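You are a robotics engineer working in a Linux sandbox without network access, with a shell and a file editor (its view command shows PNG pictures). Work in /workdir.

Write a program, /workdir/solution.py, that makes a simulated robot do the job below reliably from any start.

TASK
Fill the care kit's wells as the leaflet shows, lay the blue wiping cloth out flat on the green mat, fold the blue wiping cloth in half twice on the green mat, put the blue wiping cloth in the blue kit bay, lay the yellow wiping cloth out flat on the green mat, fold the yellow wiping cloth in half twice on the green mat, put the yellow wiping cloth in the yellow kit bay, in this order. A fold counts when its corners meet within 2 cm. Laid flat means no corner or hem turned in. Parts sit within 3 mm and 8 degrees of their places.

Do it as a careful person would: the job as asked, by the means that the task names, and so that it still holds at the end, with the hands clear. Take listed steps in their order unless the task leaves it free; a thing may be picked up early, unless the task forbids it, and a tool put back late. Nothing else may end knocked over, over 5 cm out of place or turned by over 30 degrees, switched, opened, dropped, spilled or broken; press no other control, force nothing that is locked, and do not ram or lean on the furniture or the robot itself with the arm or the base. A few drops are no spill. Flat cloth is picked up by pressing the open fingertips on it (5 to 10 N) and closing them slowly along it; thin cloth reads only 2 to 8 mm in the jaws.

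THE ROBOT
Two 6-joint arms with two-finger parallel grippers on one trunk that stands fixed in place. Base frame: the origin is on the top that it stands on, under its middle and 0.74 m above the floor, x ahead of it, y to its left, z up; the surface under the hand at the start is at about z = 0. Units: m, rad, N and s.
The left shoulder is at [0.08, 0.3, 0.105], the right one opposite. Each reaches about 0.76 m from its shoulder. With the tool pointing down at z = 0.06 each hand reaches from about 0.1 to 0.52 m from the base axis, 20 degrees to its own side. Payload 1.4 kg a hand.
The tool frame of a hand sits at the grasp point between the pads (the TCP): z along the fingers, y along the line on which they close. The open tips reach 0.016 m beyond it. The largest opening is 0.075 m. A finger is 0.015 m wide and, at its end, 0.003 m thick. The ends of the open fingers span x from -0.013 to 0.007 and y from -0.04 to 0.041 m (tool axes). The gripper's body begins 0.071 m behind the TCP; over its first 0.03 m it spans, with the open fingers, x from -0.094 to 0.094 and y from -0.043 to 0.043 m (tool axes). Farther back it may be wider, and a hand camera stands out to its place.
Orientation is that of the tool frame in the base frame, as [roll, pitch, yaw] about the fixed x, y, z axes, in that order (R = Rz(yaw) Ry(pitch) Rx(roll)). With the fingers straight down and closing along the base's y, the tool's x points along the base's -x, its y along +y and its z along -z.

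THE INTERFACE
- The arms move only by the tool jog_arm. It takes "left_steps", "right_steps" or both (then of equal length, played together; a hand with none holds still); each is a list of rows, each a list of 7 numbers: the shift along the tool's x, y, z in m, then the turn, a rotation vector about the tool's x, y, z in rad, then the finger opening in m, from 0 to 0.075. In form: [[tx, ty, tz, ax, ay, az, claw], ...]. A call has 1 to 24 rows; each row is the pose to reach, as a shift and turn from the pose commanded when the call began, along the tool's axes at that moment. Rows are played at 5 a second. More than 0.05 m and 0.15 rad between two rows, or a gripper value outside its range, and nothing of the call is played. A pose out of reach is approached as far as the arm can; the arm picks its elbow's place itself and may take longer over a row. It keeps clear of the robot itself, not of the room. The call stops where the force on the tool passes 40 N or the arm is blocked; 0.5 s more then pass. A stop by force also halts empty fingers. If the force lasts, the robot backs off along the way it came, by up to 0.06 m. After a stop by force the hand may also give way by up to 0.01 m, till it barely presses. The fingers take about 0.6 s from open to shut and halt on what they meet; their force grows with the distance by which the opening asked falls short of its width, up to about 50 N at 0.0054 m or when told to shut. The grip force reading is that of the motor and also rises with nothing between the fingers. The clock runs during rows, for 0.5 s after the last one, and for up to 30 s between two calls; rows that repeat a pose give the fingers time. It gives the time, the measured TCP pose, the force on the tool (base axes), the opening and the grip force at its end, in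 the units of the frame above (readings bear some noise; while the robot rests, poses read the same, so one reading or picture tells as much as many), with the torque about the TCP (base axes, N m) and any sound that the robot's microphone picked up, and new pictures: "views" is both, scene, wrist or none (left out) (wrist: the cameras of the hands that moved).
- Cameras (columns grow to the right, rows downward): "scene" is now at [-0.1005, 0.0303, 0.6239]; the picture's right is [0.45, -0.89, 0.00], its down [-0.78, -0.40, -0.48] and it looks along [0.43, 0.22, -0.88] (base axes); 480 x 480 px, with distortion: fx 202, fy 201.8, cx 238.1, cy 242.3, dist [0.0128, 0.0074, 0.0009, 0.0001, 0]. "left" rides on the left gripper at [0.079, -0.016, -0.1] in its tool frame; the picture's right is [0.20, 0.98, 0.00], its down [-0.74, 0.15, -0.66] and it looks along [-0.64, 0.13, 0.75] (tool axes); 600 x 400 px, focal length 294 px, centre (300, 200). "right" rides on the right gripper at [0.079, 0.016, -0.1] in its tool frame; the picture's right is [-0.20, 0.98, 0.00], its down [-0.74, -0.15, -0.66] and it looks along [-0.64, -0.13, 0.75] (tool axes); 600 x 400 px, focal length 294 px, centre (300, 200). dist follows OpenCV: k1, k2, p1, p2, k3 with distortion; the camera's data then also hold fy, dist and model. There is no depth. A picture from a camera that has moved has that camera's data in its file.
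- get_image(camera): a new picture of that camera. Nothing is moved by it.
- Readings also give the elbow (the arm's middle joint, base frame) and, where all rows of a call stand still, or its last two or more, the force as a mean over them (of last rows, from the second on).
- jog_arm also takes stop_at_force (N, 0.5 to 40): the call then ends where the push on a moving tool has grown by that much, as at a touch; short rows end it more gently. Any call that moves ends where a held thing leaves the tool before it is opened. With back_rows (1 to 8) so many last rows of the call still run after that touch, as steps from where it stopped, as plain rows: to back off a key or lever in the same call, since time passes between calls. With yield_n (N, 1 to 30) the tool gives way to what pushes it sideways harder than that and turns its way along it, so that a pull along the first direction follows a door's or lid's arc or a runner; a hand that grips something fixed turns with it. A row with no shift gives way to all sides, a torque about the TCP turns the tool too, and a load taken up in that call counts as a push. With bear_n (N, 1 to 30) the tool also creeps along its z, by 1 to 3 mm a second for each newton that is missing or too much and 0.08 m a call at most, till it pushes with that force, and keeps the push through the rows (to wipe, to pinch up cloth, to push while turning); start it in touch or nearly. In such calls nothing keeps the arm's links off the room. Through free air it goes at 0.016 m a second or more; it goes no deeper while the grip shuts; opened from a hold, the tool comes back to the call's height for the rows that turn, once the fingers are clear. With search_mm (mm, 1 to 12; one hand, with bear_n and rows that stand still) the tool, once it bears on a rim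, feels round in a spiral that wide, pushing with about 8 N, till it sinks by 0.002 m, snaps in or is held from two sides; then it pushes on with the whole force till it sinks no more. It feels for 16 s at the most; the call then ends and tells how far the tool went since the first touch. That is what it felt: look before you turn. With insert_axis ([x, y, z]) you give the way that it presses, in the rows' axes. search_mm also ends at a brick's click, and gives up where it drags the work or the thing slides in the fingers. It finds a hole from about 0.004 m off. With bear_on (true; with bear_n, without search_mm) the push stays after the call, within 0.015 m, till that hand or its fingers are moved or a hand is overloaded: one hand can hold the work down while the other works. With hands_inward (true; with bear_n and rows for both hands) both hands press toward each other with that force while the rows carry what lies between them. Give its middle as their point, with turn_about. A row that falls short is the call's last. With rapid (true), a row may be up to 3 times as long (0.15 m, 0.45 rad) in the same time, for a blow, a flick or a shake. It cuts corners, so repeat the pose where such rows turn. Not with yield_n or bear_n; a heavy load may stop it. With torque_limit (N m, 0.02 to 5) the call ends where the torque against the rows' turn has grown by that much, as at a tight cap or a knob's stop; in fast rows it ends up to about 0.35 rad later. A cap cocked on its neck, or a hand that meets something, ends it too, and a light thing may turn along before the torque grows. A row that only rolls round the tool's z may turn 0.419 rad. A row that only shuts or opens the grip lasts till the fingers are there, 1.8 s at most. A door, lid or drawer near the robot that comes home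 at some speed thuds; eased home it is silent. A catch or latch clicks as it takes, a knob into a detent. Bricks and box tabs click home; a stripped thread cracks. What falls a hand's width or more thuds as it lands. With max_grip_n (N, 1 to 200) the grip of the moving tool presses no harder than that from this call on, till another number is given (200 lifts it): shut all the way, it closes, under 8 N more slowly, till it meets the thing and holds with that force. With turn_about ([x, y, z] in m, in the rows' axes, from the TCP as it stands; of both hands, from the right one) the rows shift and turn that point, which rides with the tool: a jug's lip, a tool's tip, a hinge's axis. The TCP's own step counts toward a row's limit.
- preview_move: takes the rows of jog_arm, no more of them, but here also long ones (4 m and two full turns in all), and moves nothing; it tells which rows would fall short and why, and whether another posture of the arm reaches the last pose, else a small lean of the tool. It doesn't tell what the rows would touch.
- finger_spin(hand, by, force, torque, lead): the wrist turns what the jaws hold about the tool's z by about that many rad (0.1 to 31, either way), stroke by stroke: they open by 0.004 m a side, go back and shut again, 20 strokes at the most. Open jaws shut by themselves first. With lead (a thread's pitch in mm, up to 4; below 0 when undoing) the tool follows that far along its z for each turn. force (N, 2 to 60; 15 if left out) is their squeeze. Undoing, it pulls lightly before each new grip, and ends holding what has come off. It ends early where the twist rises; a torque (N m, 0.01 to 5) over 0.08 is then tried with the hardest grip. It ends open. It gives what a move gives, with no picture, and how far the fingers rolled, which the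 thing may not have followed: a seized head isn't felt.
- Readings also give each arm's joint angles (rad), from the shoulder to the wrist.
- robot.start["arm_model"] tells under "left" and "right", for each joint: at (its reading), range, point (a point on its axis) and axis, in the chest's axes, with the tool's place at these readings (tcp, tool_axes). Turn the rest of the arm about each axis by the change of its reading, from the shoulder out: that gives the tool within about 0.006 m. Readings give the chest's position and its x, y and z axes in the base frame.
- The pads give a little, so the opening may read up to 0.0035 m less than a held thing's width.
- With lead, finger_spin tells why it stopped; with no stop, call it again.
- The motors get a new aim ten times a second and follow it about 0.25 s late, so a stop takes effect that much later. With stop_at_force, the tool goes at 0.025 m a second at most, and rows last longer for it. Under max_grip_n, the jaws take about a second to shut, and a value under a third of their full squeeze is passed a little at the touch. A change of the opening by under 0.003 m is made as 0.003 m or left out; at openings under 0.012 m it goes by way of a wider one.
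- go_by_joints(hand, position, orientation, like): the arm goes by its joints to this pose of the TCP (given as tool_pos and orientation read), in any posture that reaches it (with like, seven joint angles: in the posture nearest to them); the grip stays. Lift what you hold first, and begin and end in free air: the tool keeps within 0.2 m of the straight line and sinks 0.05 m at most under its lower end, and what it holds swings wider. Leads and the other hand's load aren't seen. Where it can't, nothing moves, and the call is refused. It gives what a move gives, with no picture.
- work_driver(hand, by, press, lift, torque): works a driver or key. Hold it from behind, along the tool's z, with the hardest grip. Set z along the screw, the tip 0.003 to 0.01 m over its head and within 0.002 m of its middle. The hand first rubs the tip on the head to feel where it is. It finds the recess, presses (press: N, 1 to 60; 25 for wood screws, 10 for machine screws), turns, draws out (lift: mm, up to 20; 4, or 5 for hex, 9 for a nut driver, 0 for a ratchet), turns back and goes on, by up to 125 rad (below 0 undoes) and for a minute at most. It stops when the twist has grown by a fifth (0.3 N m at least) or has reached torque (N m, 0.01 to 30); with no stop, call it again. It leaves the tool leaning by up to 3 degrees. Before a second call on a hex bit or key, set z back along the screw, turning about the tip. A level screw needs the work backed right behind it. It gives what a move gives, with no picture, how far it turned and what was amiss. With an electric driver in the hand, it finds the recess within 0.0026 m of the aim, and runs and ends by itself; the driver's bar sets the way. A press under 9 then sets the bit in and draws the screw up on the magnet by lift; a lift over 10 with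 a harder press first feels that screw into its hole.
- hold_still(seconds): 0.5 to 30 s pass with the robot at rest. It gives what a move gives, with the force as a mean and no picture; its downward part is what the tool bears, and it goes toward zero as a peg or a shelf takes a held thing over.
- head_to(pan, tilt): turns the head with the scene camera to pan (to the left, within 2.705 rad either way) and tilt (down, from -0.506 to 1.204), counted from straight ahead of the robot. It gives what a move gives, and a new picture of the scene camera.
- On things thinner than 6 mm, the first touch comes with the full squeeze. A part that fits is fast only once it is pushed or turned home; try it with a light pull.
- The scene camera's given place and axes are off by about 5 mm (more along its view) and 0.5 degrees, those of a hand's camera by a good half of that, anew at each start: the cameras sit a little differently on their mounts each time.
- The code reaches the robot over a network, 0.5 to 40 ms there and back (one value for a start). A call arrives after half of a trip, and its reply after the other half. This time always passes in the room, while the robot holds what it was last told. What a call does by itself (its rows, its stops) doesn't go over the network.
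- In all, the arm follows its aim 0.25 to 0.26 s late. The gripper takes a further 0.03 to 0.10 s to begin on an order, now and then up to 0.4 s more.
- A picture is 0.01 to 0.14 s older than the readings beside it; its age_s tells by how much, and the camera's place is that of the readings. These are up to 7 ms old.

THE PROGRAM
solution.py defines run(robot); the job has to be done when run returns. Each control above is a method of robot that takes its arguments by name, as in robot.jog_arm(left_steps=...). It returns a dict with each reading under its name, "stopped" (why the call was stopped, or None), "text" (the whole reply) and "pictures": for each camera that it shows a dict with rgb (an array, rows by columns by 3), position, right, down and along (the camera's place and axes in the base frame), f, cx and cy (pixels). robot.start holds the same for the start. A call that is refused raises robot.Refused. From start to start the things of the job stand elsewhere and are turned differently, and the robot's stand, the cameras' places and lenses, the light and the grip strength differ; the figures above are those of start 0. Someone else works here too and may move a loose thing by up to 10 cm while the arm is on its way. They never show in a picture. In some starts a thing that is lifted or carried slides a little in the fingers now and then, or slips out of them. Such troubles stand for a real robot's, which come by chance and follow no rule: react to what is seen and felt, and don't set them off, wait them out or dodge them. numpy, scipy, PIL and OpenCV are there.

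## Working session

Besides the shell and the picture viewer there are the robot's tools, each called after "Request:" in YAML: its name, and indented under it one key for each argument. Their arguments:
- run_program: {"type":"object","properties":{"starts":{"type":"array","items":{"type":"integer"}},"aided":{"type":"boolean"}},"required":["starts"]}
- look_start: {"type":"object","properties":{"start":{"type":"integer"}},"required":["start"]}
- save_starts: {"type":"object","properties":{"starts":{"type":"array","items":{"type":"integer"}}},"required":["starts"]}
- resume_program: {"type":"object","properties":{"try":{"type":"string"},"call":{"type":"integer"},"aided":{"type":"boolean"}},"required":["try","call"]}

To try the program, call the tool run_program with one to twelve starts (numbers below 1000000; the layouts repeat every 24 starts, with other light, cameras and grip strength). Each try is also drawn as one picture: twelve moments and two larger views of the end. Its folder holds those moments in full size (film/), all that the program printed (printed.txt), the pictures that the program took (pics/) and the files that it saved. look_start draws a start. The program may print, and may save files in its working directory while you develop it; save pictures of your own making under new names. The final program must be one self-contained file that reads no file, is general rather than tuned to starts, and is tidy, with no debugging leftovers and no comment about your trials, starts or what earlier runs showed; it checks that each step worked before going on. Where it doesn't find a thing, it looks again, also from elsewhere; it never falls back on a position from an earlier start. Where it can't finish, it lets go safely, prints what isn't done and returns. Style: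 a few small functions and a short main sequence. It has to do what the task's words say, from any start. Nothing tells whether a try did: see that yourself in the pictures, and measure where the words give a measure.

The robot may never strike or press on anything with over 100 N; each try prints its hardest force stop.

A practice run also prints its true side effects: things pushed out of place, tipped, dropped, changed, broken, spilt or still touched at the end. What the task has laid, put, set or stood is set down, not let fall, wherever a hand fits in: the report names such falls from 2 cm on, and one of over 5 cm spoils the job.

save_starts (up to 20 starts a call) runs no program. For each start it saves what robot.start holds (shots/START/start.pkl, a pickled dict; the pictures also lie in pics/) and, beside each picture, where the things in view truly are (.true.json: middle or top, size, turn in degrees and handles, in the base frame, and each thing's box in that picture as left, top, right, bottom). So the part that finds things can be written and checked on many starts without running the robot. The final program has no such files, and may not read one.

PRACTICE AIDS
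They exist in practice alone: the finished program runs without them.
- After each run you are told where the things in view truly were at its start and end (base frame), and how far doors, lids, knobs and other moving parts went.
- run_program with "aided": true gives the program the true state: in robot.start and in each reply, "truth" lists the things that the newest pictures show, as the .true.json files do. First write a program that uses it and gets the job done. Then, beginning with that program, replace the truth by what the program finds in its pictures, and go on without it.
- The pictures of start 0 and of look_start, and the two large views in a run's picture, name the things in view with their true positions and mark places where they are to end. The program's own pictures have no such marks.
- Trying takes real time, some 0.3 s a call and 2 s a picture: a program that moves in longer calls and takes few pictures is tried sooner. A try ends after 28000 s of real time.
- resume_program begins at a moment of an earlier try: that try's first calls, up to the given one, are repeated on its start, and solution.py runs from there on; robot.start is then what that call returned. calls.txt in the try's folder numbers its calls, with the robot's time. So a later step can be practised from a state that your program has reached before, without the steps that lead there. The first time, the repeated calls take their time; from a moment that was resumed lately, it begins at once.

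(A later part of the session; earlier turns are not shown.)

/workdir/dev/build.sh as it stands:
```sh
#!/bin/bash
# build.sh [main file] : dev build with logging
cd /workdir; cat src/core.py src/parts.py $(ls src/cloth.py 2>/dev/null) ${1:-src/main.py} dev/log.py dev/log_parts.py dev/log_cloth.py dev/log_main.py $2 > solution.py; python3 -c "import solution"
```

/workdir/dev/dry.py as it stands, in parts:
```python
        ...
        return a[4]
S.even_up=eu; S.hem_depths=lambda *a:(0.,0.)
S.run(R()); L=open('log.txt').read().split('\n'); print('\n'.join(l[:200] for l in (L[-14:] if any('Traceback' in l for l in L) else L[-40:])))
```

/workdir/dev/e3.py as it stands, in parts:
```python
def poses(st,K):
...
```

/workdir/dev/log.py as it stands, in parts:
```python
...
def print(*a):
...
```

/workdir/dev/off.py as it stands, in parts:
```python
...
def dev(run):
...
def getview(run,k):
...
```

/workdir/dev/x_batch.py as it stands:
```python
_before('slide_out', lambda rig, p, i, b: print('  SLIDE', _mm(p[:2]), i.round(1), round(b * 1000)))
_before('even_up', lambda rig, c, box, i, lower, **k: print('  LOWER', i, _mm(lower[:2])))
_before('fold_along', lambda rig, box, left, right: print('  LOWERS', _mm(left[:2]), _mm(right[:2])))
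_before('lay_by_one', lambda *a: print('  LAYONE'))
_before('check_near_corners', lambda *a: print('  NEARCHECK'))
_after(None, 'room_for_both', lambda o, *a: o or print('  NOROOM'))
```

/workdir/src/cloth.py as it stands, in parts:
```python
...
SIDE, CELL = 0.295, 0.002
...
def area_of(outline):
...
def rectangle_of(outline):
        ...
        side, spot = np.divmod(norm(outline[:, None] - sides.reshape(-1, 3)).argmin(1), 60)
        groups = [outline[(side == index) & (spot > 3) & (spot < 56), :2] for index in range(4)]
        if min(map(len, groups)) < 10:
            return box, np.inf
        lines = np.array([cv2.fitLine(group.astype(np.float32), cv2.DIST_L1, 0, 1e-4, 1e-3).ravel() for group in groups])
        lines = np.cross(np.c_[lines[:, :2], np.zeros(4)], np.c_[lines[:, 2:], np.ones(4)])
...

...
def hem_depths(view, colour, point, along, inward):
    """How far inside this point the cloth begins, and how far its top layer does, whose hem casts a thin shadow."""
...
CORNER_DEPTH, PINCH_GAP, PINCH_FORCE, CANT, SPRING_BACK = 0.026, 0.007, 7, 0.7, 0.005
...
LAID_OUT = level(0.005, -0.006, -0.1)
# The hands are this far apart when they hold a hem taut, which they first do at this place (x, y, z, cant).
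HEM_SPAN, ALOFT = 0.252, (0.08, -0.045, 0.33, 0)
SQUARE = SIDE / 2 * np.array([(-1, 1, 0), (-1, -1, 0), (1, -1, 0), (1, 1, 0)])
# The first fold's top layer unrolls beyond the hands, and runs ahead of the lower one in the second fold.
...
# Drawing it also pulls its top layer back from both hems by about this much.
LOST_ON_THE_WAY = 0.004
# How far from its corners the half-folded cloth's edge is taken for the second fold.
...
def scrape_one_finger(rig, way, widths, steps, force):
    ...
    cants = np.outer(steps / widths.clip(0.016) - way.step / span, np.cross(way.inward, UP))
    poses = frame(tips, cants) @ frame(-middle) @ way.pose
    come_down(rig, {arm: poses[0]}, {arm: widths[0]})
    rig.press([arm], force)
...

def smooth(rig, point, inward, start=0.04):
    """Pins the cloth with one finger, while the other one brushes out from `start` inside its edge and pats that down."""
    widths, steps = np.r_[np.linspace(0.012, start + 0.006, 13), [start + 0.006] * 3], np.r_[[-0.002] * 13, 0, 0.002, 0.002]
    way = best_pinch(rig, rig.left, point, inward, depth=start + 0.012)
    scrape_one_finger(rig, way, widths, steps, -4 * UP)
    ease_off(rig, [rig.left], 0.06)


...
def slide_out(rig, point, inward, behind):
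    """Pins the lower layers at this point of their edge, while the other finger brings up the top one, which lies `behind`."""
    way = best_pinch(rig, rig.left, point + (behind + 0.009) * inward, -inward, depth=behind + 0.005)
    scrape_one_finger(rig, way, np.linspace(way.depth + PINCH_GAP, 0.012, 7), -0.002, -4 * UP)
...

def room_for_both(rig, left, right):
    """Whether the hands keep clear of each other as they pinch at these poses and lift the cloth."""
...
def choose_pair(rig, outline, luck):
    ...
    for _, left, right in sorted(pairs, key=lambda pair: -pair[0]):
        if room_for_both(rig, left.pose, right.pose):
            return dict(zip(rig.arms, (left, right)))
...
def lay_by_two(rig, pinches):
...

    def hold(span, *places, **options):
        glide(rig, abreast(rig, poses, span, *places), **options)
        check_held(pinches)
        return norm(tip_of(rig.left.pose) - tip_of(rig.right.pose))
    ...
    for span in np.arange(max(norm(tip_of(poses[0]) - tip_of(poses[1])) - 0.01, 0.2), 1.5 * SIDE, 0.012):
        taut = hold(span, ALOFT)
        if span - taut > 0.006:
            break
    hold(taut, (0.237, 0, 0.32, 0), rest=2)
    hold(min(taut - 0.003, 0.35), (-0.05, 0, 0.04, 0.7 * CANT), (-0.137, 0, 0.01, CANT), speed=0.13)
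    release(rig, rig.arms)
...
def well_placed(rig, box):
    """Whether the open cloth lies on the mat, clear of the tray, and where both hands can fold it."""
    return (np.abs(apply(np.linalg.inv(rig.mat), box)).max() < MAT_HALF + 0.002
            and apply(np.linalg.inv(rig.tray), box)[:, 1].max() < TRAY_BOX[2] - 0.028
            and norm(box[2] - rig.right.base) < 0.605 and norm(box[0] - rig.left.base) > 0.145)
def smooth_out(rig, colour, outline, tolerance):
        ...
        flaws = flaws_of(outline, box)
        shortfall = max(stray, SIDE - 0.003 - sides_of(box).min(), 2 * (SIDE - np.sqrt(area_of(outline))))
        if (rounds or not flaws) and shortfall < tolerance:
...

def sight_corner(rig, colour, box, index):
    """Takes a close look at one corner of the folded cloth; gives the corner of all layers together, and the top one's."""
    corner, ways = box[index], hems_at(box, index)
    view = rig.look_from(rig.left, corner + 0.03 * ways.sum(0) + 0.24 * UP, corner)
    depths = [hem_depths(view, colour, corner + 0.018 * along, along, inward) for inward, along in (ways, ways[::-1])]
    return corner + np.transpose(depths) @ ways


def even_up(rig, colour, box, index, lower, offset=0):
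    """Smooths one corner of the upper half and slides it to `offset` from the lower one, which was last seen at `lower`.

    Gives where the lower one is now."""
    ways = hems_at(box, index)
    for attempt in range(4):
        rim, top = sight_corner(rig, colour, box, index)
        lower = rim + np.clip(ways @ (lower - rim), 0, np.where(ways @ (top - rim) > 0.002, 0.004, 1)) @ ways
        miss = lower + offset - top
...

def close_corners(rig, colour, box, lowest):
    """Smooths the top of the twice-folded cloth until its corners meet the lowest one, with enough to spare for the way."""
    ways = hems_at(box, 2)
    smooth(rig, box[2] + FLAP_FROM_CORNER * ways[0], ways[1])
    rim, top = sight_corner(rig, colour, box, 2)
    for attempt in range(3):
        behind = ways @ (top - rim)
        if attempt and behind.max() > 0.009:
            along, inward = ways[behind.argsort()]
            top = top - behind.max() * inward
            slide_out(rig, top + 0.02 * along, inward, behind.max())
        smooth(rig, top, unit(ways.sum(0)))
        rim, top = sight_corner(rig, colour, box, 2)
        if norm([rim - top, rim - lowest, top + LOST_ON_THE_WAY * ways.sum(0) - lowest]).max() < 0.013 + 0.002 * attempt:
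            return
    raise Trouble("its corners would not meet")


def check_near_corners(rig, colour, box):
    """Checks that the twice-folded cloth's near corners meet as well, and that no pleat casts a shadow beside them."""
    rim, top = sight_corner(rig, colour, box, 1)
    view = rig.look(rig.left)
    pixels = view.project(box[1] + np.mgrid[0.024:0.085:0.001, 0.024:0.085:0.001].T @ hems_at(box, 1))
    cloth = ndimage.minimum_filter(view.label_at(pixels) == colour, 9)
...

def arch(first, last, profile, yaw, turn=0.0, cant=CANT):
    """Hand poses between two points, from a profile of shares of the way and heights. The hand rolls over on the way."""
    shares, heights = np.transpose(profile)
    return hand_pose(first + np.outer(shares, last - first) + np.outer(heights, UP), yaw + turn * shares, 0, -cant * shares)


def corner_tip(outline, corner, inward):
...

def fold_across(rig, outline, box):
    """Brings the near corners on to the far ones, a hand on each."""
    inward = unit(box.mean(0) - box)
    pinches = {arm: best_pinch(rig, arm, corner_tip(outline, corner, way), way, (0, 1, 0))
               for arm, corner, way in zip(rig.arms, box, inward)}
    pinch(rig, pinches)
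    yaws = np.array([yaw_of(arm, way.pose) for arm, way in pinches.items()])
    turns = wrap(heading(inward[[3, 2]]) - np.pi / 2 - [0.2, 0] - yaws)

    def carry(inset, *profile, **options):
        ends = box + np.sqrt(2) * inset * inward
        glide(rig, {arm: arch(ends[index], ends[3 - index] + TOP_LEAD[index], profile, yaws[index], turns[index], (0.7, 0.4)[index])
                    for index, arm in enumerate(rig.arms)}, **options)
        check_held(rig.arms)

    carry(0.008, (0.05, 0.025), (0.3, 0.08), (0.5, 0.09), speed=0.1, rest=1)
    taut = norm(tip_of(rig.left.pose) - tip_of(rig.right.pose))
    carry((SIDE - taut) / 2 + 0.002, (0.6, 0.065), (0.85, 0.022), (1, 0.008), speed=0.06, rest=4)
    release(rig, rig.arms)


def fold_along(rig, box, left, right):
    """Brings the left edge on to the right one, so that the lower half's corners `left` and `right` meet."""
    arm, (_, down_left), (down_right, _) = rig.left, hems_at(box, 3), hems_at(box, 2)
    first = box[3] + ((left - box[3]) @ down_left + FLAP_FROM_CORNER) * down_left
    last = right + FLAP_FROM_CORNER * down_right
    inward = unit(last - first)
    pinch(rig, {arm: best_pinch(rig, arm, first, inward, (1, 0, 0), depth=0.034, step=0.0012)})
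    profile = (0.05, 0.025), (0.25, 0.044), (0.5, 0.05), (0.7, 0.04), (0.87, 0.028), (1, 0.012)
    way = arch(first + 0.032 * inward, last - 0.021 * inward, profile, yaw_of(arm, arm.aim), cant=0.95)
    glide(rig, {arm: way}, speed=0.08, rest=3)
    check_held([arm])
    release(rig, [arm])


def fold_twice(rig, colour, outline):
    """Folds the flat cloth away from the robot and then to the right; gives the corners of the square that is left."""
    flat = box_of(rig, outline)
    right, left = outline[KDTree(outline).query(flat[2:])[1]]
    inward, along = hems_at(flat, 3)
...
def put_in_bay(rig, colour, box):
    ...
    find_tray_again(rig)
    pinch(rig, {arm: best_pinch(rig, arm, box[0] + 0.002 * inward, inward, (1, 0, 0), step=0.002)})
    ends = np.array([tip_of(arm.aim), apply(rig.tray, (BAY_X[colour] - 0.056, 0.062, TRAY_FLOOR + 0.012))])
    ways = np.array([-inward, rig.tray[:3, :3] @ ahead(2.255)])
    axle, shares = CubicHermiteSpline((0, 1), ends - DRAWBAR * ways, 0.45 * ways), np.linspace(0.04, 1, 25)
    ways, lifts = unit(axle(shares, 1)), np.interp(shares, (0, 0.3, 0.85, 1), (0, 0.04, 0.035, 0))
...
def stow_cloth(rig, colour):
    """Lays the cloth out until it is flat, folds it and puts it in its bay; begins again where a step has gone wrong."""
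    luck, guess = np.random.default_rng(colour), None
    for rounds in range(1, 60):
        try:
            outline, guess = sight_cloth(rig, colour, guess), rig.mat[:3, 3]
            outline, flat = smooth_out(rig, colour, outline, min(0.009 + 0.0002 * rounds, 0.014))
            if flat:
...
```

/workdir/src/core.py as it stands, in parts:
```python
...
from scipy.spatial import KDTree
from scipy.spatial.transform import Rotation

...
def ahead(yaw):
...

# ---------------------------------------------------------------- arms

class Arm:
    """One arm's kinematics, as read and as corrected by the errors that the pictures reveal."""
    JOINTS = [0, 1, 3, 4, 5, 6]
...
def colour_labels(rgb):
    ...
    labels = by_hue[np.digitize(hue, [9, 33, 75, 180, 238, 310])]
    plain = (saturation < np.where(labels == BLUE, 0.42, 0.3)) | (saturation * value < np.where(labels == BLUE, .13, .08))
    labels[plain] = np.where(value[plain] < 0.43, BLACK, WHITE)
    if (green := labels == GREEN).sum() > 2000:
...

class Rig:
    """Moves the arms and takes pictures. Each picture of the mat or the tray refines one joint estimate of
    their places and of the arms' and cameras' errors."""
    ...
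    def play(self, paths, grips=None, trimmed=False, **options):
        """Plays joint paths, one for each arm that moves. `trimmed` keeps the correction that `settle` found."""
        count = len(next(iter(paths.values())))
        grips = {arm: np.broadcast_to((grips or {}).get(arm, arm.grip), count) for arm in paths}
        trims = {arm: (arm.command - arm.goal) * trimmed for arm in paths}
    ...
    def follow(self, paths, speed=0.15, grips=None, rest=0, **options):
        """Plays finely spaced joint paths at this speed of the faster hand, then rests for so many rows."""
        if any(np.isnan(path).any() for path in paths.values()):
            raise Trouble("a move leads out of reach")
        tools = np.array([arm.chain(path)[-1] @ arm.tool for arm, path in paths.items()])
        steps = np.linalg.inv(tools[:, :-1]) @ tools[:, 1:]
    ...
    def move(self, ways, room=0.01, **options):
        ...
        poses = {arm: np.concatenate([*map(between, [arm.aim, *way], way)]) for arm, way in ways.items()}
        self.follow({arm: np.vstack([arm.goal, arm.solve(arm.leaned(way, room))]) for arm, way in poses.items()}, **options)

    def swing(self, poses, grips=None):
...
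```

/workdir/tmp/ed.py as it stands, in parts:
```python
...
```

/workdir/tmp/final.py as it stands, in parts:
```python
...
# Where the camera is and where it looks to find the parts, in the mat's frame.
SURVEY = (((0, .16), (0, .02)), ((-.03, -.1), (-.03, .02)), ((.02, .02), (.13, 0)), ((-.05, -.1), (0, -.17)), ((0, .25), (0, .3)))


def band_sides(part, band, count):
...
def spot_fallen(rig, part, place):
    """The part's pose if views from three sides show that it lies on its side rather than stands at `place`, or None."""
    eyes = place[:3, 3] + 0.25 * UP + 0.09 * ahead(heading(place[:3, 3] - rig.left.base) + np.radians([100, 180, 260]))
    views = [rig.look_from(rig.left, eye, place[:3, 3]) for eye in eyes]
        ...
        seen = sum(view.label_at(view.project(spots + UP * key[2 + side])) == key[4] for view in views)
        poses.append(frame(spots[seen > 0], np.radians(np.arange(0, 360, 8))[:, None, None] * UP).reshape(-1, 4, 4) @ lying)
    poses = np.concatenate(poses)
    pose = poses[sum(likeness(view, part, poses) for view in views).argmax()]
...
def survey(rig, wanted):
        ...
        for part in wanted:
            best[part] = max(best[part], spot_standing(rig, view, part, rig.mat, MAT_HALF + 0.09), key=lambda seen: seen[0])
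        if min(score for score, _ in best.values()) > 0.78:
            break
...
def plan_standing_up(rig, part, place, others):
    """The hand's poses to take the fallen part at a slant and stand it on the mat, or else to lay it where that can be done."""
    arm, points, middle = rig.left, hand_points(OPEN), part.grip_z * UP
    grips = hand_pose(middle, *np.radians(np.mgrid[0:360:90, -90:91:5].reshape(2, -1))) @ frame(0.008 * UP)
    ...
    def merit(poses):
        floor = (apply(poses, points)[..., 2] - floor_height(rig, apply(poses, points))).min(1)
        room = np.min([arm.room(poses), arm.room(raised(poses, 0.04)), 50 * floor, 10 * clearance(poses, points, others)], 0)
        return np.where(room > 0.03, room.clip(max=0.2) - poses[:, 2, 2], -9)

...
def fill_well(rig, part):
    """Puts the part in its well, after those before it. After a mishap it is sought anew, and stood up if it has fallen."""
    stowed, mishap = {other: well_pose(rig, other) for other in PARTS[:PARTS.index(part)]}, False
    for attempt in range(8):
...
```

```bash
cd /workdir; cat tmp/e72.py; echo ------; cat tmp/v5.py; echo ------; cat tmp/v6.py; echo -----; cat tmp/v7.py; echo ----; cat dev/off.py; sed -n 286,306p src/core.py; awk 'length>120 {print FILENAME": "FNR": "length}' src/*.py
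```

```text
exec(open('tmp/ed.py').read())
func(L,'arms_apart','''def arms_apart(rig, ways):
    """The least distance between the two hands and forearms on these ways; an arm that has none stays where it is."""
    clouds = []
    for arm in rig.arms:
        poses = arm.leaned(np.array(ways.get(arm, [arm.aim])))
        links = arm.chain(arm.solve(poses))
        knots = [*(apply(links[joint], arm.points[joint]) for joint in (2, 3, 4)), apply(poses, (-0.044, 0, -0.09))]
        bones = np.linspace(knots[:-1], knots[1:], 8)[..., None, :] + 0.04 * np.vstack([np.eye(3), -np.eye(3)])
        clouds.append(np.hstack([apply(poses, hand_points(OPEN)[::5]), *np.concatenate(bones)]))
    return norm(clouds[0][:, :, None] - clouds[1][:, None]).min()
''')
------
exec(open('dev/off.py').read())
import re
T=lambda l: np.array(eval(re.search(r'(\[\[.*?\]\])',l.split('] ',1)[1]).group(1)),float)/1000
def outer_tips(view, colour, corner, ways,k):
    spots = corner + np.mgrid[-0.03:0.04:0.001, -0.03:0.04:0.001].T @ ways
    spots = spots[ndimage.binary_opening(view.label_at(view.project(spots)) == colour)]
    return spots[(spots @ ways.T @ [[1, k],[k, 1]]).argmin(0)]
OUT=[]
for f in sorted(glob.glob('runs/07[01]_start*/log.txt')):
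    L=open(f).read().split('\n'); run=f.split('/')[1]
    for i,l in enumerate(L):
        if '] CLOTH' in l: colour=int(l.split()[-1])
        if '] FOLD2' in l:
            j=next(k for k in range(i,len(L)) if any(x in L[k] for x in ('] BAY','Laying','Traceback','Beginning')))
            low=np.r_[np.array(re.findall(r'\[(-?\d+), (-?\d+)\]',L[i-1])[1],int)/1000,.004]
            ks=[k for k in range(i,j) if '    truth' in L[k] and 'HEM' in L[k+1] and 'NEARCHECK' not in L[k-1]]
            if not ks: continue
            box=np.c_[T(next(x for x in L[i:] if 'SIGHT' in x)),[.004]*4]; box=box[np.argsort((heading(box-box.mean(0))-np.pi/2)%(2*np.pi))]
            bay=next((x for x in L[j:] if 'RESULT bay' in x),'').split()[-2:] if '] BAY' in L[j] else None
            for m,k in enumerate(ks):
                n=int(L[k][1:].split()[0]); kk=next(v['k'] for v in dev(run)['views'] if v['call']==n); v=getview(run,kk)
                corner,ways=box[2],hems_at(box,2)
                rim,top=corner+np.transpose([hem_depths(v, colour, corner + 0.018 * along, along, inward) for inward, along in (ways, ways[::-1])])@ways
                OUT.append(dict(run=run,n=n,m=m,last=k==ks[-1],ok='] BAY' in L[j],bay=bay,P=T(L[k]),rim=rim,top=top,low=low,ways=ways,tips={q:outer_tips(v,colour,corner,ways,q) for q in (.2,.3,.45)}))
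pickle.dump(OUT,open('tmp/v5.pkl','wb')); print(len(OUT))
------
import pickle,numpy as np
O=pickle.load(open('tmp/v5.pkl','rb')); norm=lambda v:np.linalg.norm(v,axis=-1)
def dia(P): P=np.array(P)[:,:2]; return norm(P[:,None]-P).max()*1000
t=np.array([dia(o['P']) for o in O]); sel=np.array([o['m']>0 for o in O])
def ev(name,f):
    e=np.array([f(o) for o in O]); d=(t-e)[sel]; print(name,'bias %.1f sd %.1f corr %.2f'%(d.mean(),d.std(),np.corrcoef(t[sel],e[sel])[0,1]),[(th,int((e[sel]<th).sum()),int(((e<th)&(t>19.5))[sel].sum())) for th in (13,15,16,17,18,19)],'good',(t[sel]<19.5).sum(),'of',sel.sum()); return e
ev('old',lambda o:1000*norm([o['rim']-o['top'],o['rim']-o['low'],o['top']+.004*o['ways'].sum(0)-o['low']]).max())
ev('old0',lambda o:dia([o['rim'],o['top'],o['low']]))
for q in (.2,.3,.45):
    ev(f'tips{q}',lambda o:dia([*o['tips'][q],o['top'],o['low']]))
    ev(f'tips{q} nolow',lambda o:dia([*o['tips'][q],o['top']]))
    e=ev(f'tips{q} +lost',lambda o:dia([*o['tips'][q],o['top']+.002*o['ways'].sum(0),o['low']]))
    ev(f'tips{q} +rim',lambda o:dia([*o['tips'][q],o['top'],o['low'],o['rim']+.002*o['ways'].sum(0)]))
print()
for o in O:
    if o['last']:
        g=lambda p:','.join(f'{x:3.0f}' for x in 1000*o['ways']@(p-o['rim']))
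        old=1000*norm([o['rim']-o['top'],o['rim']-o['low'],o['top']+.004*o['ways'].sum(0)-o['low']]).max(); new=dia([*o['tips'][.3],o['top']+.002*o['ways'].sum(0),o['low']])
        P=o['P'][np.argsort(o['P'][:,2])]
        print(o['run'][1:3],o['run'][9:],f"{o['n']:5d}",o['m'],'OK ' if o['ok'] else 'REJ',f"old {old:2.0f} new {new:2.0f} true {dia(o['P']):2.0f}",'/'.join(o['bay'] or ['  ','  ']).rjust(5),'| tips',g(o['tips'][.3][0]),g(o['tips'][.3][1]),'top',g(o['top']),'low',g(o['low']),'| true',*map(g,P))
-----
import re,glob,sys,os,cv2,numpy as np
ims=[]
T=lambda l: np.array(eval(re.search(r'(\[\[.*?\]\])',l.split('] ',1)[1]).group(1)),float)
for f in sorted(glob.glob(f'runs/071_start*/log.txt')):
    L=open(f).read().split('\n'); d=os.path.dirname(f)
    for i,l in enumerate(L):
        if 'SIGHT' in l: n=int(l[1:].split()[0])
        if '] BAY' in l:
            im=cv2.getRectSubPix(cv2.imread(f'{d}/top_{n:04d}.png'),(200,200),(240,220)); med=np.median(im[80:120,80:120],(0,1)); im=((im-med)*1.8+med).clip(0,255).astype(np.uint8); im=cv2.resize(im,None,fx=1.5,fy=1.5,interpolation=cv2.INTER_CUBIC)
            j=next(k for k in range(i,len(L)) if 'RESULT bay' in L[k])
            cv2.putText(im,f"{d[14:]}@{n} {L[j].split('bay')[1]}",(3,16),0,.55,(0,0,255),2); ims.append(im)
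            for x in L[i:j]:
                if 'ONE' in x: print(d[14:],n,x.split('inner')[1],L[j].split('bay')[1])
c=6
while len(ims)%c: ims.append(ims[0]*0)
cv2.imwrite('tmp/a.png',np.vstack([np.hstack(ims[i:i+c]) for i in range(0,len(ims),c)]))
----
"""offline helper: exec this; views(run) rebuilds the registered views of a dev run"""
import sys,glob,pickle,json,os,time
sys.path.insert(0,'/workdir/dev'); from viz import *
exec(''.join(open(f'/workdir/src/{n}.py').read() for n in ('core','parts','cloth') if os.path.exists(f'/workdir/src/{n}.py')))
np.set_printoptions(suppress=True,linewidth=200,precision=3)
_D={}
def dev(run):
    if run not in _D: _D[run]=pickle.load(open(f'/workdir/runs/{run}/dev.pkl','rb'))
    return _D[run]
class FakeArm: base=np.array([.06,.3,0])
def getview(run,k):
    d=dev(run); m=d['views'][k]; k=m['k']
    fs=sorted(glob.glob(f'/workdir/runs/{run}/pics/*.png'),key=lambda f:int(os.path.basename(f).split('_')[0]))[-len(d['views']):]
    f=fs[k]; assert m['cam'] in f,(f,m['cam'])
    j=json.load(open(f[:-4]+'.json')); P=m['pose']
    pic=dict(rgb=cv2.imread(f)[...,::-1],f=m['focal'][0],fy=m['focal'][1],cx=m['centre'][0]+.5,cy=m['centre'][1]+.5,position=P[:3,3],right=P[:3,0],down=P[:3,1],along=P[:3,2])
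    if 'dist' in j: pic['dist']=j['dist']
    v=View(pic); v.labels[np.unpackbits(m['hidden']).reshape(v.labels.shape)>0]=HIDDEN; v.meta=m; v.file=f
    class G: mat=m['mat']; tray=m['tray']; left=FakeArm
    v.rig=G; v.W=level(.335,.25)@np.linalg.inv(m['mat'])
    return v
def dots(im,px,c,s=1,r=1):
    for p in np.reshape(px,(-1,2)): cv2.circle(im,(int(round((p[0]+.5)*s-.5)),int(round((p[1]+.5)*s-.5))),r,c,-1)
def crop_part(v,part,pose,s=3,R=100):
    im=cv2.resize(v.rgb,None,fx=s,fy=s,interpolation=cv2.INTER_CUBIC).clip(0,255).astype(np.uint8); lb=cv2.resize(PAL[v.labels],None,fx=s,fy=s,interpolation=cv2.INTER_NEAREST)
    pts,found,px,n=seek_edges(v,part,pose,3)
    dots(im,v.project(apply(pose,pts)),(255,0,0),s,2); dots(im,px,(0,255,255),s,2)
    c=v.project(apply(pose,UP*part.bands[-1][1]/2))*s
    return [cv2.getRectSubPix(i,(2*R*s*3//4,2*R*s*3//4),tuple(map(float,c))) for i in (im,lb)]
        for side in (-1, 1):
            outline = self.project(apply(tool, finger_corners(width, side)))
            cv2.fillConvexPoly(near, cv2.convexHull(outline.astype(np.int32)), 1)
        dark = (self.labels == BLACK) & (cv2.dilate(near, np.ones((21, 21))) > 0)
        self.labels[dark | (cv2.erode(near, np.ones((13, 13))) > 0)] = HIDDEN

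    @property
    def eye(self):
        return self.pose[:3, 3]

    def project(self, points, pose=None):
        local = apply(np.linalg.inv(self.pose if pose is None else pose), points)
        return (local[..., :2] / np.maximum(local[..., 2:], 1e-4) * self.focal + self.centre).clip(-9999, 9999)

    def label_at(self, pixels):
        column, row = np.moveaxis(np.rint(pixels).astype(int), -1, 0)
        rows, columns = self.labels.shape
        inside = (column >= 0) & (column < columns) & (row >= 0) & (row < rows)
        return np.where(inside, self.labels[row.clip(0, rows - 1), column.clip(0, columns - 1)], HIDDEN)

    def light_at(self, pixels):
src/cloth.py: 107: 121
src/cloth.py: 298: 122
src/cloth.py: 299: 124
src/cloth.py: 318: 127
src/cloth.py: 498: 123
src/cloth.py: 506: 121
src/cloth.py: 524: 124
src/cloth.py: 536: 121
src/cloth.py: 553: 121
src/cloth.py: 555: 124
src/cloth.py: 582: 132
src/cloth.py: 652: 121
src/core.py: 254: 122
src/core.py: 491: 124
src/parts.py: 10: 130
src/parts.py: 134: 121
src/parts.py: 143: 124
src/parts.py: 166: 124
src/parts.py: 318: 128
src/parts.py: 329: 125
src/parts.py: 403: 124
```

```bash
cd /workdir; cat > tmp/e73.py <<'EOF'
exec(open('tmp/ed.py').read())
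# ---- core
sub(C,'''    plain = (saturation < np.where(labels == BLUE, 0.42, 0.3)) | (saturation * value < np.where(labels == BLUE, .13, .08))
''','''    blue = labels == BLUE
    plain = (saturation < np.where(blue, 0.42, 0.3)) | (saturation * value < np.where(blue, 0.13, 0.08))
''')
sub(C,'''class Rig:
''','''def check_reach(paths):
    if any(np.isnan(path).any() for path in paths.values()):
        raise Trouble("a move leads out of reach")


class Rig:
''')
sub(C,'''        count = len(next(iter(paths.values())))
''','''        check_reach(paths)
        count = len(next(iter(paths.values())))
''')
sub(C,'''        """Plays finely spaced joint paths at this speed of the faster hand, then rests for so many rows."""
        if any(np.isnan(path).any() for path in paths.values()):
            raise Trouble("a move leads out of reach")
''','''        """Plays joint paths at this speed of the faster hand, then rests for so many rows."""
        check_reach(paths)
        paths = {arm: finer(path, 4) for arm, path in paths.items()}
''')
sub(C,'''

# ---------------------------------------------------------------- arms
''','''

def finer(path, parts):
    """The path with each of its steps split into so many parts."""
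    return np.vstack([*np.linspace(path[:-1], path[1:], parts, endpoint=False, axis=1), path[-1]])


# ---------------------------------------------------------------- arms
''')
sub(C,'''        self.follow({arm: np.vstack([arm.goal, arm.solve(arm.leaned(way, room))]) for arm, way in poses.items()}, **options)
''','''        paths = {arm: np.vstack([arm.goal, arm.solve(arm.leaned(way, room))]) for arm, way in poses.items()}
        self.follow(paths, **options)
''')
# ---- parts
sub(P,'''SURVEY = (((0, .16), (0, .02)), ((-.03, -.1), (-.03, .02)), ((.02, .02), (.13, 0)), ((-.05, -.1), (0, -.17)), ((0, .25), (0, .3)))
''','''SURVEY = (((0, .16), (0, .02)), ((-.03, -.1), (-.03, .02)), ((.02, .02), (.13, 0)), ((-.05, -.1), (0, -.17)),
          ((0, .25), (0, .3)))
''')
sub(P,'''    """The part's pose if views from three sides show that it lies on its side rather than stands at `place`, or None."""
''','''    """The part's pose if views from three sides show that it has fallen over near `place`, or None."""
''')
sub(P,'''        poses.append(frame(spots[seen > 0], np.radians(np.arange(0, 360, 8))[:, None, None] * UP).reshape(-1, 4, 4) @ lying)
''','''        turns = np.radians(np.arange(0, 360, 8))[:, None, None] * UP
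        poses.append(frame(spots[seen > 0], turns).reshape(-1, 4, 4) @ lying)
''')
sub(P,'''            best[part] = max(best[part], spot_standing(rig, view, part, rig.mat, MAT_HALF + 0.09), key=lambda seen: seen[0])
''','''            score, pose = spot_standing(rig, view, part, rig.mat, MAT_HALF + 0.09)
            if score > best[part][0]:
                best[part] = score, pose
''')
sub(P,'''    """The hand's poses to take the fallen part at a slant and stand it on the mat, or else to lay it where that can be done."""
''','''    """The hand's poses to take the fallen part and stand it on the mat, or else to lay it where that can be done."""
''')
sub(P,'''        room = np.min([arm.room(poses), arm.room(raised(poses, 0.04)), 50 * floor, 10 * clearance(poses, points, others)], 0)
''','''        free = clearance(poses, points, others)
        room = np.min([arm.room(poses), arm.room(raised(poses, 0.04)), 50 * floor, 10 * free], 0)
''')
sub(P,'''    """Puts the part in its well, after those before it. After a mishap it is sought anew, and stood up if it has fallen."""
''','''    """Puts the part in its well. After a mishap it is sought anew, and stood up if it has fallen."""
''')
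# ---- cloth
sub(L,'''        groups = [outline[(side == index) & (spot > 3) & (spot < 56), :2] for index in range(4)]
''','''        groups = [np.float32(outline[(side == index) & (spot > 3) & (spot < 56), :2]) for index in range(4)]
''')
sub(L,'cv2.fitLine(group.astype(np.float32), ','cv2.fitLine(group, ')
sub(L,'''# The hands are this far apart when they hold a hem taut, which they first do at this place (x, y, z, cant).
HEM_SPAN, ALOFT = 0.252, (0.08, -0.045, 0.33, 0)
''','''# The hands are this far apart when they hold a hem taut.
HEM_SPAN = 0.252
# The places (x, y, z, cant) where they draw it taut, hold it over the mat's far edge, trail it back and lay it down.
LAYING = np.array([(0.08, -0.045, 0.33, 0), (0.237, 0, 0.32, 0), (-0.05, 0, 0.04, 0.7 * CANT), (-0.137, 0, 0.01, CANT)])
''')
sub(L,'LOST_ON_THE_WAY = 0.004','LOST_ON_THE_WAY = 0.002')
sub(L,'''    poses = frame(tips, cants) @ frame(-middle) @ way.pose
''','''    poses = arm.leaned(frame(tips, cants) @ frame(-middle) @ way.pose, 0.01)
''')
func(L,'smooth','''def smooth(rig, point, inward, start=0.04):
    """Pins the cloth with one finger, while the other brushes out from `start` inside its edge and pats that down."""
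    widths = np.r_[np.linspace(0.012, start + 0.006, 13), [start + 0.006] * 3]
    way = best_pinch(rig, rig.left, point, inward, depth=start + 0.012)
    scrape_one_finger(rig, way, widths, np.r_[[-0.002] * 13, 0, 0.002, 0.002], -4 * UP)
    ease_off(rig, [rig.left], 0.06)
''')
sub(L,'''    """Pins the lower layers at this point of their edge, while the other finger brings up the top one, which lies `behind`."""
''','''    """Pins the lower layers at this point of their edge, and draws up the top one, which lies so far `behind`."""
''')
func(L,'abreast','''def abreast(rig, poses, span, places):
    """The ways on which the hands, from these poses, carry the cloth `span` wide through the places (x, y, z, cant)."""
    yaws = np.radians(np.where(yaws_abreast(rig, *poses) > 0, (32, 135), (-70, -35)))
    places, cants = places[:, :3], places[:, 3]
    aside = max(abs(span - HEM_SPAN) - 0.022, 0)  # What hangs beyond the hands is kept off the tray.
    return {arm: rig.mat @ LAID_OUT @ hand_pose(places + (0, side * span / 2 - aside, 0), yaw, 0, np.sign(yaw) * cants)
            for arm, side, yaw in zip(rig.arms, (1, -1), yaws)}
''')
func(L,'room_for_both','''def room_for_both(rig, poses):
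    """Whether the arms keep clear of each other as they pinch at these poses, lift the cloth and lay it down."""
    laying = abreast(rig, poses, norm(tip_of(poses[0]) - tip_of(poses[1])) - 0.012, finer(LAYING, 3))
    lifting = {arm: [pose, raised(pose, 0.12), *between(raised(pose, 0.12), laying[arm][0])]
               for arm, pose in zip(rig.arms, poses)}
    return arms_apart(rig, lifting) > 0.044 and arms_apart(rig, laying) > 0.055
''')
sub(L,'room_for_both(rig, left.pose, right.pose)','room_for_both(rig, (left.pose, right.pose))')
sub(L,'''    def hold(span, *places, **options):
        glide(rig, abreast(rig, poses, span, *places), **options)
''','''    def hold(span, places, **options):
        glide(rig, abreast(rig, poses, span, places), **options)
''')
sub(L,'taut = hold(span, ALOFT)','taut = hold(span, LAYING[:1])')
sub(L,'hold(taut, (0.237, 0, 0.32, 0), rest=2)','hold(taut, LAYING[1:2], rest=2)')
sub(L,'0.35), (-0.05, 0, 0.04, 0.7 * CANT), (-0.137, 0, 0.01, CANT), speed=0.13)','0.35), LAYING[2:], speed=0.13)')
sub(L,'MAT_HALF + 0.002\n','MAT_HALF + 0.008\n')
sub(L,'2 * (SIDE - np.sqrt(area_of(outline)))','1.5 * (SIDE - np.sqrt(area_of(outline)))')
func(L,'sight_corner','''def sight_corner(rig, colour, box, index):
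    """Looks closely at a corner of the folded cloth. Gives that of all layers together, the top one's, and the view."""
    corner, ways = box[index], hems_at(box, index)
    view = rig.look_from(rig.left, corner + 0.03 * ways.sum(0) + 0.24 * UP, corner)
    depths = [hem_depths(view, colour, corner + 0.018 * along, along, inward) for inward, along in (ways, ways[::-1])]
    rim, top = corner + np.transpose(depths) @ ways
    return rim, top, view


def outer_tips(view, colour, corner, ways):
    """The points of the cloth that stand out most beyond each of the two hems at this corner."""
    offsets = np.mgrid[-0.03:0.04:0.001, -0.03:0.04:0.001].T
    cloth = ndimage.binary_opening(view.label_at(view.project(corner + offsets @ ways)) == colour)
    depths = np.where(cloth[..., None], offsets @ [[1, 0.3], [0.3, 1]], np.inf)
    return corner + offsets.reshape(-1, 2)[depths.reshape(-1, 2).argmin(0)] @ ways
''')
sub(L,'''    """Smooths one corner of the upper half and slides it to `offset` from the lower one, which was last seen at `lower`.
''','''    """Smooths one corner of the upper half and slides it to `offset` from the lower one, last seen at `lower`.
''')
sub(L,'rim, top = sight_corner(rig, colour, box, index)','rim, top, _ = sight_corner(rig, colour, box, index)')
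func(L,'close_corners','''def close_corners(rig, colour, box, lowest):
    """Smooths the twice-folded cloth until its corners meet the `lowest` one, with enough to spare for the way."""
    ways = hems_at(box, 2)
    smooth(rig, box[2] + FLAP_FROM_CORNER * ways[0], ways[1])
    rim, top, _ = sight_corner(rig, colour, box, 2)
    for attempt in range(3):
        behind = ways @ (top - rim)
        if attempt and behind.max() > 0.009:
            along, inward = ways[behind.argsort()]
            top = top - behind.max() * inward
            slide_out(rig, top + 0.02 * along, inward, behind.max())
        smooth(rig, top, unit(ways.sum(0)))
        rim, top, view = sight_corner(rig, colour, box, 2)
        corners = [*outer_tips(view, colour, box[2], ways), rim, top + LOST_ON_THE_WAY * ways.sum(0), lowest]
        if pdist(corners).max() < 0.015 + 0.0015 * attempt:
            return
    raise Trouble("its corners would not meet")
''')
sub(C,'from scipy.spatial.transform','from scipy.spatial.distance import pdist\nfrom scipy.spatial.transform')
sub(L,'''    rim, top = sight_corner(rig, colour, box, 1)
    view = rig.look(rig.left)
''','''    rim, top, view = sight_corner(rig, colour, box, 1)
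''')
func(L,'arch','''def arch(first, last, profile, yaw, turn=0.0, cant=CANT):
    """Poses between two points, from a profile of shares of the way and heights. The hand rolls over on the way."""
    shares, heights = np.transpose(profile)
    tips = first + np.outer(shares, last - first) + np.outer(heights, UP)
    return hand_pose(tips, yaw + turn * shares, 0, -cant * shares)
''')
func(L,'fold_across','''def fold_across(rig, outline, box):
    """Brings the near corners on to the far ones, a hand on each."""
    inward = unit(box.mean(0) - box)
    pinches = {arm: best_pinch(rig, arm, corner_tip(outline, corner, way), way, (0, 1, 0))
               for arm, corner, way in zip(rig.arms, box, inward)}
    pinch(rig, pinches)
    yaws = np.array([yaw_of(arm, way.pose) for arm, way in pinches.items()])
    turns = wrap(heading(inward[[3, 2]]) - np.pi / 2 - [0.2, 0] - yaws)
    angles = np.c_[yaws, turns, (0.7, 0.4)]

    def carry(inset, *profile, **options):
        ends = box + np.sqrt(2) * inset * inward
        glide(rig, {arm: arch(ends[index], ends[3 - index] + TOP_LEAD[index], profile, *angles[index])
                    for index, arm in enumerate(rig.arms)}, **options)

    carry(0.008, (0.05, 0.025), (0.3, 0.08), (0.5, 0.09), speed=0.1, rest=1)
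    check_held(rig.arms)
    taut = norm(tip_of(rig.left.pose) - tip_of(rig.right.pose))
    with contextlib.suppress(Trouble):  # A corner that slips out from here on falls about where it belongs.
        carry((SIDE - taut) / 2 + 0.002, (0.6, 0.065), (0.85, 0.022), (1, 0.008), speed=0.06, rest=4)
    release(rig, rig.arms)
''')
func(L,'fold_along','''def fold_along(rig, box, left, right):
    """Brings the left edge on to the right one, so that the lower half's corners `left` and `right` meet."""
    first, last = (corner + ((lower - corner) @ down + FLAP_FROM_CORNER) * down
                   for corner, lower, down in zip(box[[3, 2]], (left, right), unit(box[:2] - box[[3, 2]])))
    arm, inward = rig.left, unit(last - first)
    pinch(rig, {arm: best_pinch(rig, arm, first, inward, (1, 0, 0), depth=0.034, step=0.0012)})
    yaw = yaw_of(arm, arm.aim)

    def carry(*profile, rest=0):
        inset = np.interp(arm.width, (0.0023, 0.004), (0.017, 0.0275))  # A thicker hold has more cloth in it to unroll.
        way = arch(first + 0.032 * inward, last - inset * inward, profile, yaw, cant=0.95)
        glide(rig, {arm: way}, speed=0.08, rest=rest)
        check_held([arm])

    carry((0.05, 0.025), (0.25, 0.044))
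    carry((0.5, 0.05), (0.7, 0.04), (0.87, 0.028), (1, 0.012), rest=3)
    release(rig, [arm])
''')
sub(L,'''    pinch(rig, {arm: best_pinch(rig, arm, box[0] + 0.002 * inward, inward, (1, 0, 0), step=0.002)})
    ends = np.array([tip_of(arm.aim), apply(rig.tray, (BAY_X[colour] - 0.056, 0.062, TRAY_FLOOR + 0.012))])
    ways = np.array([-inward, rig.tray[:3, :3] @ ahead(2.255)])
''','''    pinch(rig, {arm: best_pinch(rig, arm, box[0] - 0.003 * inward, inward, (1, 0, 0), depth=0.031, step=0.002)})
    ends = np.array([tip_of(arm.aim), apply(rig.tray, (BAY_X[colour] - 0.059, 0.059, TRAY_FLOOR + 0.012))])
    ways = np.array([-inward, rig.tray[:3, :3] @ ahead(2.2)])
''')
sub(L,'''    """Lays the cloth out until it is flat, folds it and puts it in its bay; begins again where a step has gone wrong."""
''','''    """Lays the cloth out until it is flat, folds it and puts it in its bay; begins again where a step goes wrong."""
''')
sub(L,'range(1, 60)','range(1, 40)')
sub(L,'min(0.009 + 0.0002 * rounds, 0.014)','min(0.009 + 0.0003 * rounds, 0.015)')
EOF
python3 tmp/e73.py; awk 'length>120 {print FILENAME": "FNR": "length}' src/*.py; grep -n "ALOFT" src/*.py dev/log*.py; grep -n "sight_corner\|abreast\|fold_along" dev/log*.py; cat tmp/v3.py; echo; cat tmp/v4.py; grep -n -A12 "FOLD2" runs/071_start55/log.txt | cut -c1-200 | head -30
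```

```text
dev/log_main.py:12:_before('fold_across', lambda *a: print('FOLD1')); _before('fold_along', lambda *a: print('FOLD2')); _before('put_in_bay', lambda *a: print('BAY'))
import re,glob,sys,os,numpy as np
R=[]
T=lambda l: np.array(eval(re.search(r'(\[\[.*?\]\])',l.split('] ',1)[1]).group(1)),float)
for f in sorted(glob.glob(f'runs/{sys.argv[1]}_start*/log.txt')):
    L=open(f).read().split('\n'); d=os.path.dirname(f)
    for i,l in enumerate(L):
        if '] FOLD1' in l:
            F=T(next(x for x in L[i::-1] if ']   truth' in x)); c=F.mean(0); o=np.argsort((np.arctan2(*(F-c)[:,1::-1].T)-np.pi/2)%(2*np.pi))  # nl nr fr fl = TL TR BR BL
            box=T(next(x for x in L[i::-1] if 'SIGHT' in x))
        if '] FOLD2' in l:
            j=next(k for k in range(i,len(L)) if '] BAY' in L[k] or 'Laying' in L[k] or 'Traceback' in L[k] or 'Beginning' in L[k])
            lows=np.array(re.findall(r'\[(-?\d+), (-?\d+)\]',L[i-1]),int)
            H=T(next(x for x in L[i::-1] if '] half' in x))[o]
            hb=T(next(x for x in L[i::-1] if "SIGHT" in x)); hb=hb[np.argsort((np.arctan2(*(hb-hb.mean(0))[:,1::-1].T)-np.pi/2)%(2*np.pi))]
            ks=[k for k in range(i,j) if '    truth' in L[k] and 'HEM' in L[k+1] and 'NEARCHECK' not in L[k-1]]
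            if not ks: continue
            Q=T(L[ks[min(1,len(ks)-1)]])[o]
            rel=next(x for x in L[i:] if 'release at' in x); w=float(rel.split('[')[-1][:-1])*1e3
            w0=float(next(x for x in L[i:] if 'widths' in x).split('[')[-1][:-1])*1e3
            at,aim=[np.array(x,int) for x in re.findall(r'\[\[(-?\d+), (-?\d+), (-?\d+)\]\]',rel)]
            u=(H[3]-H[2])[:2]; u/=np.linalg.norm(u); M=np.array([[u[1],-u[0],0],[u[0],u[1],0],[0,0,1]]).T
            r=np.r_[(H[0]-H[3])@M,(H[1]-H[2])@M,(Q[1]-Q[2])@M,(Q[0]-Q[2])@M,(Q[3]-Q[2])@M,lows[0]-H[3,:2],lows[1]-Q[2,:2],w0,w,at-aim,lows[1]-hb[2],lows[0]-hb[3],np.linalg.norm(hb[2]-hb[3]),np.linalg.norm(hb[0]-hb[1])]
            R.append(r); D=Q[:,None]-Q
            g=lambda a:','.join(f'{x:3.0f}' for x in a)
            print(f"{d[14:]}@{l[1:].split()[0]:5s}{'OK ' if '] BAY' in L[j] else 'REJ'} TL-BL {g(r[:3])} TR {g(r[3:6])} |Q TR {g(r[6:9])} TL {g(r[9:12])} BL {g(r[12:15])} | errL {g(r[15:17])} errR {g(r[17:19])} w {w0:.1f} {w:.1f} at {g(r[21:])} {np.linalg.norm(D[...,:2],axis=-1).max():.0f}/{np.linalg.norm(D,axis=-1).max():.0f}")
R=np.array(R); np.save(f'tmp/R{sys.argv[1]}.npy',R); np.set_printoptions(linewidth=200,precision=1,suppress=True); print(np.median(R,0)); print(R.std(0))

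import numpy as np
np.set_printoptions(linewidth=200,precision=2,suppress=True)
R=np.load('tmp/R071.npy')
def fit(name,y,*X):
    A=np.c_[np.ones(len(y)),np.transpose(X)] if X else np.ones((len(y),1)); c=np.linalg.lstsq(A,y,rcond=None)[0]; r=y-A@c; s=np.sqrt(r@r/(len(y)-len(c))); print(name,c,'+-',np.sqrt(np.diag(np.linalg.inv(A.T@A)))*s,'sd',round(s,1))
y=(R[:,10]+R[:,13])/2; w=R[:,20]
fit('none',y)
for top in (3.2,3.6,4,5): fit(f'w{top}',y,w.clip(2.3,top))
fit('lag',y,R[:,22]); fit('w lag',y,w.clip(2.3,4),R[:,22]); fit('w off',y,w.clip(2.3,4),R[:,1]); fit('w errR',y,w.clip(2.3,4),R[:,18]); fit('w errL',y,w.clip(2.3,4),R[:,16],R[:,15]);fit('w z',y,w.clip(2.3,4),R[:,23])
fit('TL-BL',R[:,10]-R[:,13],R[:,1]); fit('TL-BL w',R[:,10]-R[:,13],R[:,1],w.clip(2.3,4))
fit('TLx',R[:,9],R[:,0],R[:,17]); fit('BLx',R[:,12],R[:,0],R[:,17])
print()
for run in ('071','070'):
    R=np.load(f'tmp/R{run}.npy'); y=(R[:,10]+R[:,13])/2; w=R[:,20].clip(2.3,4)
    fit('none',y); fit('w',y,w); fit('w box',y,w,R[:,25]); fit('w box len',y,w,R[:,25],R[:,28]-290); fit('w box left',y,w,R[:,25],R[:,27]); fit('w errR',y,w,R[:,18])
    fit('x',(R[:,9]+R[:,12])/2,R[:,24],R[:,26])
```

```bash
cd /workdir; python3 - <<'EOF'
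exec(open('tmp/ed.py').read())
sub(L,'''    carry((0.05, 0.025), (0.25, 0.044))
    carry((0.5, 0.05), (0.7, 0.04),''','''    carry((0.05, 0.025), (0.25, 0.044), (0.5, 0.05))
    carry((0.7, 0.04),''')
EOF
dev/build.sh dev/m_dry2.py dev/x_batch.py && time N=072 M=2 FROM=0,f,N,N,Q,Q python3 dev/dry.py 040_start9 | cut -c1-170 | tail -50
```

```text
[2734 3129s]   ONE [472, 83] inner off [8, 2, 1, 0, -1] z out/in [[-8.6, -9.7], [-8.5, -10.1], [-8.5, -10.4], [-8.6, -10.5], [-10.8, -8.8]] w 0.046
[2735 3130s]   SMOOTH [472, 83] () {}
[2746 3142s]   ONE [472, 83] inner off [8, 2, 1, 0, -1] z out/in [[-8.6, -9.7], [-8.5, -10.1], [-8.5, -10.4], [-8.6, -10.5], [-10.8, -8.8]] w 0.046
[2747 3143s]   SMOOTH [472, 83] () {}
[2749 3145s] Laying the cloth out again: its corners would not meet.
[2749 3145s]   release at [[468, 112, 103]] aim [[468, 112, 103]] [np.float64(0.075)]
[2753 3149s]   release at [[316, -457, 200]] aim [[316, -457, 200]] [np.float64(0.04)]
[2761 3155s] PINCH [('left', [479, 223], 'yaw', -51, 'tilt', 1, 0.0), ('right', [333, 107], 'yaw', -51, 'tilt', 1, 0.0)]
[2768 3165s]   nip [('left', 0.003), ('right', 0.003)]
[2768 3165s]   widths [0.003, 0.003]
[2792 3189s]   release at [[204, 356, 10], [170, 8, 10]] aim [[204, 356, 10], [170, 8, 10]] [0.003, 0.003]
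[2795 3193s] Traceback run:1769 > run:1702 > stow_cloth:1697 Trouble('it would not lie flat and stay folded')
[2795 3193s] END real 101 cpu 99 pics 298

real	1m41.313s
user	1m37.900s
sys	0m1.451s
```

```bash
cd /workdir; sed -i 's/S.even_up=eu; /S.even_up=eu; _ot=S.outer_tips; S.outer_tips=lambda v,c,k,w:(_ot(v,c,k,w),[k,k])[1]; /' dev/dry.py; time N=072 M=2 FROM=0,f,N,N,Q,Q python3 dev/dry.py 040_start9 | cut -c1-170 | tail -30; grep -c . /tmp/072_start1/log.txt; grep -n "Laying\|Trace\|NOROOM" /tmp/072_start1/log.txt | head
cat > tmp/w2.py <<'EOF'
__name__='x'
exec(open('tmp/v8.py').read())
import re
O=pickle.load(open('tmp/v5.pkl','rb'))
bad=0
for o in O[-12:]:
    kk=next(v['k'] for v in dev(o['run'])['views'] if v['call']==o['n']); v=getview(o['run'],kk)
    print([ (1000*(outer_tips(v,c,o['rim'],o['ways'])-o['tips'][.3]))[:,:2].round().tolist() for c in (BLUE,YELLOW)])
n=ok=0
for f in sorted(glob.glob('runs/071_start*/log.txt')):
    L=open(f).read().split('\n'); run=f.split('/')[1]; out=[]
    for i,l in enumerate(L):
        if 'SIGHT' in l: a=re.search(r'area (\S+)',l).group(1)
        if 'PINCH' in l and 'right' in l and 'left' in l and 'FOLD1' not in L[i-1]:
            k=int(l[1:].split()[0]); rig=rig_at(run,k+4); P=[m.aim for m in rig.arms]
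            b=next((re.search(r'area (\S+)',x).group(1) for x in L[i:] if 'SIGHT' in x),'0'); t=time.time()
            n+=1
            if room_for_both(rig,P): ok+=1
            else: out.append(f"{float(a)*100:.0f}>{float(b)*100:.0f}")
    print(run[9:],*out,round(time.time()-t,2))
print(ok,n)
EOF
python3 tmp/w2.py
```

```text
[418 332s]   LOWERS [497, 377] [472, 83]
[418 332s] FOLD2
[418 332s] PINCH [('left', [443, 368], 'yaw', -5, 'tilt', 2, 0.0)]
[425 342s]   ONE [444, 382] inner off [13, 4, 3] z out/in [[-15.4, -12.8], [-14.9, -13.4], [-14.2, -14.0]] w 0.003
[426 342s]   nip [('left', 0.003)]
[426 342s]   widths [0.003]
[428 348s]   release at [[421, 109, 16]] aim [[421, 109, 16]] [0.003]
[435 355s] quarter [[254, -129, 2], [176, -70, 1], [148, 62, 30], [34, -69, 6]] sides [97, 138, 175, 227] open 0.31 top 0.053 
[435 355s] RESULT quarter 227 227
[444 366s]   ONE [419, 88] inner off [3, 1, 0, 0, 0] z out/in [[-6.6, -8.2], [-6.6, -8.4], [-6.5, -8.5], [-6.5, -8.5], [-8.6, -6.6]] w 0.046
[445 368s]   SMOOTH [419, 88] () {}
[456 380s]   ONE [472, 83] inner off [8, 2, 1, 0, -1] z out/in [[-8.6, -9.7], [-8.5, -10.1], [-8.5, -10.4], [-8.6, -10.5], [-10.8, -8.8]] w 0.046
[457 381s]   SMOOTH [472, 83] () {}
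[459 383s]   NEARCHECK
[465 387s] quarter [[254, -129, 2], [176, -70, 1], [148, 62, 30], [34, -69, 6]] sides [97, 138, 175, 227] open 0.31 top 0.053 
[465 387s] RESULT quarter 227 227
[465 387s] BAY
[467 390s] PINCH [('left', [346, 237], 'yaw', 39, 'tilt', 3, 0.0)]
[473 400s]   ONE [338, 246] inner off [4, 3] z out/in [[-7.5, -5.4], [-6.7, -6.3]] w 0.003
[474 401s]   nip [('left', 0.003)]
[474 401s]   widths [0.003]
[476 408s]   release at [[150, 611, 16]] aim [[150, 611, 16]] [0.003]
[482 416s] bay [[463, 516, 5], [438, 497, 35], [463, 469, 22], [459, 504, 5]] sides [43, 40, 39, 13] open 0.25 top 0.044 
[482 416s] RESULT bay 47 50
[483 418s] STANDUP
[492 435s] STANDUP
[500 451s] cleaner bottle [0.34 0.18] ('[205.  89.  20.] [-35.  85.  35.]', array([0., 0.])) 1.3
defoamer bottle [0.17 0.35] ('[246.2 129.9  -1. ] [ 0.  -0.   0.1]', array([35., 55.])) 0.8
[500 451s] END real 13 cpu 13 pics 46

101
[[[-1.0, -1.0], [-0.0, 1.0]], [[23.0, -49.0], [34.0, -34.0]]]
[[[28.0, -34.0], [30.0, -32.0]], [[-1.0, -0.0], [-1.0, -0.0]]]
[[[26.0, -36.0], [29.0, -31.0]], [[-1.0, -2.0], [-3.0, -0.0]]]
[[[27.0, -35.0], [31.0, -31.0]], [[-1.0, -1.0], [1.0, 1.0]]]
[[[1.0, 1.0], [5.0, 0.0]], [[27.0, -33.0], [35.0, -30.0]]]
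[[[1.0, 1.0], [0.0, -0.0]], [[23.0, -42.0], [35.0, -31.0]]]
[[[25.0, -42.0], [28.0, -40.0]], [[-1.0, -1.0], [0.0, -0.0]]]
[[[25.0, -42.0], [29.0, -40.0]], [[0.0, 0.0], [0.0, 0.0]]]
[[[26.0, -61.0], [38.0, -40.0]], [[0.0, 0.0], [0.0, 0.0]]]
[[[26.0, -57.0], [39.0, -43.0]], [[-1.0, -0.0], [-5.0, -1.0]]]
[[[27.0, -31.0], [31.0, -26.0]], [[1.0, 3.0], [-0.0, -0.0]]]
[[[26.0, -31.0], [29.0, -26.0]], [[0.0, 0.0], [-0.0, -0.0]]]
55 0.19
56 27>76 0.16
57 0.17
58 0.18
59 0.18
60 25>30 23>35 0.15
61 0.16
62 0.17
63 27>20 0.16
64 0.17
65 0.18
66 28>45 0.18
154 159
real	0m13.431s
user	0m13.069s
sys	0m0.344s
```

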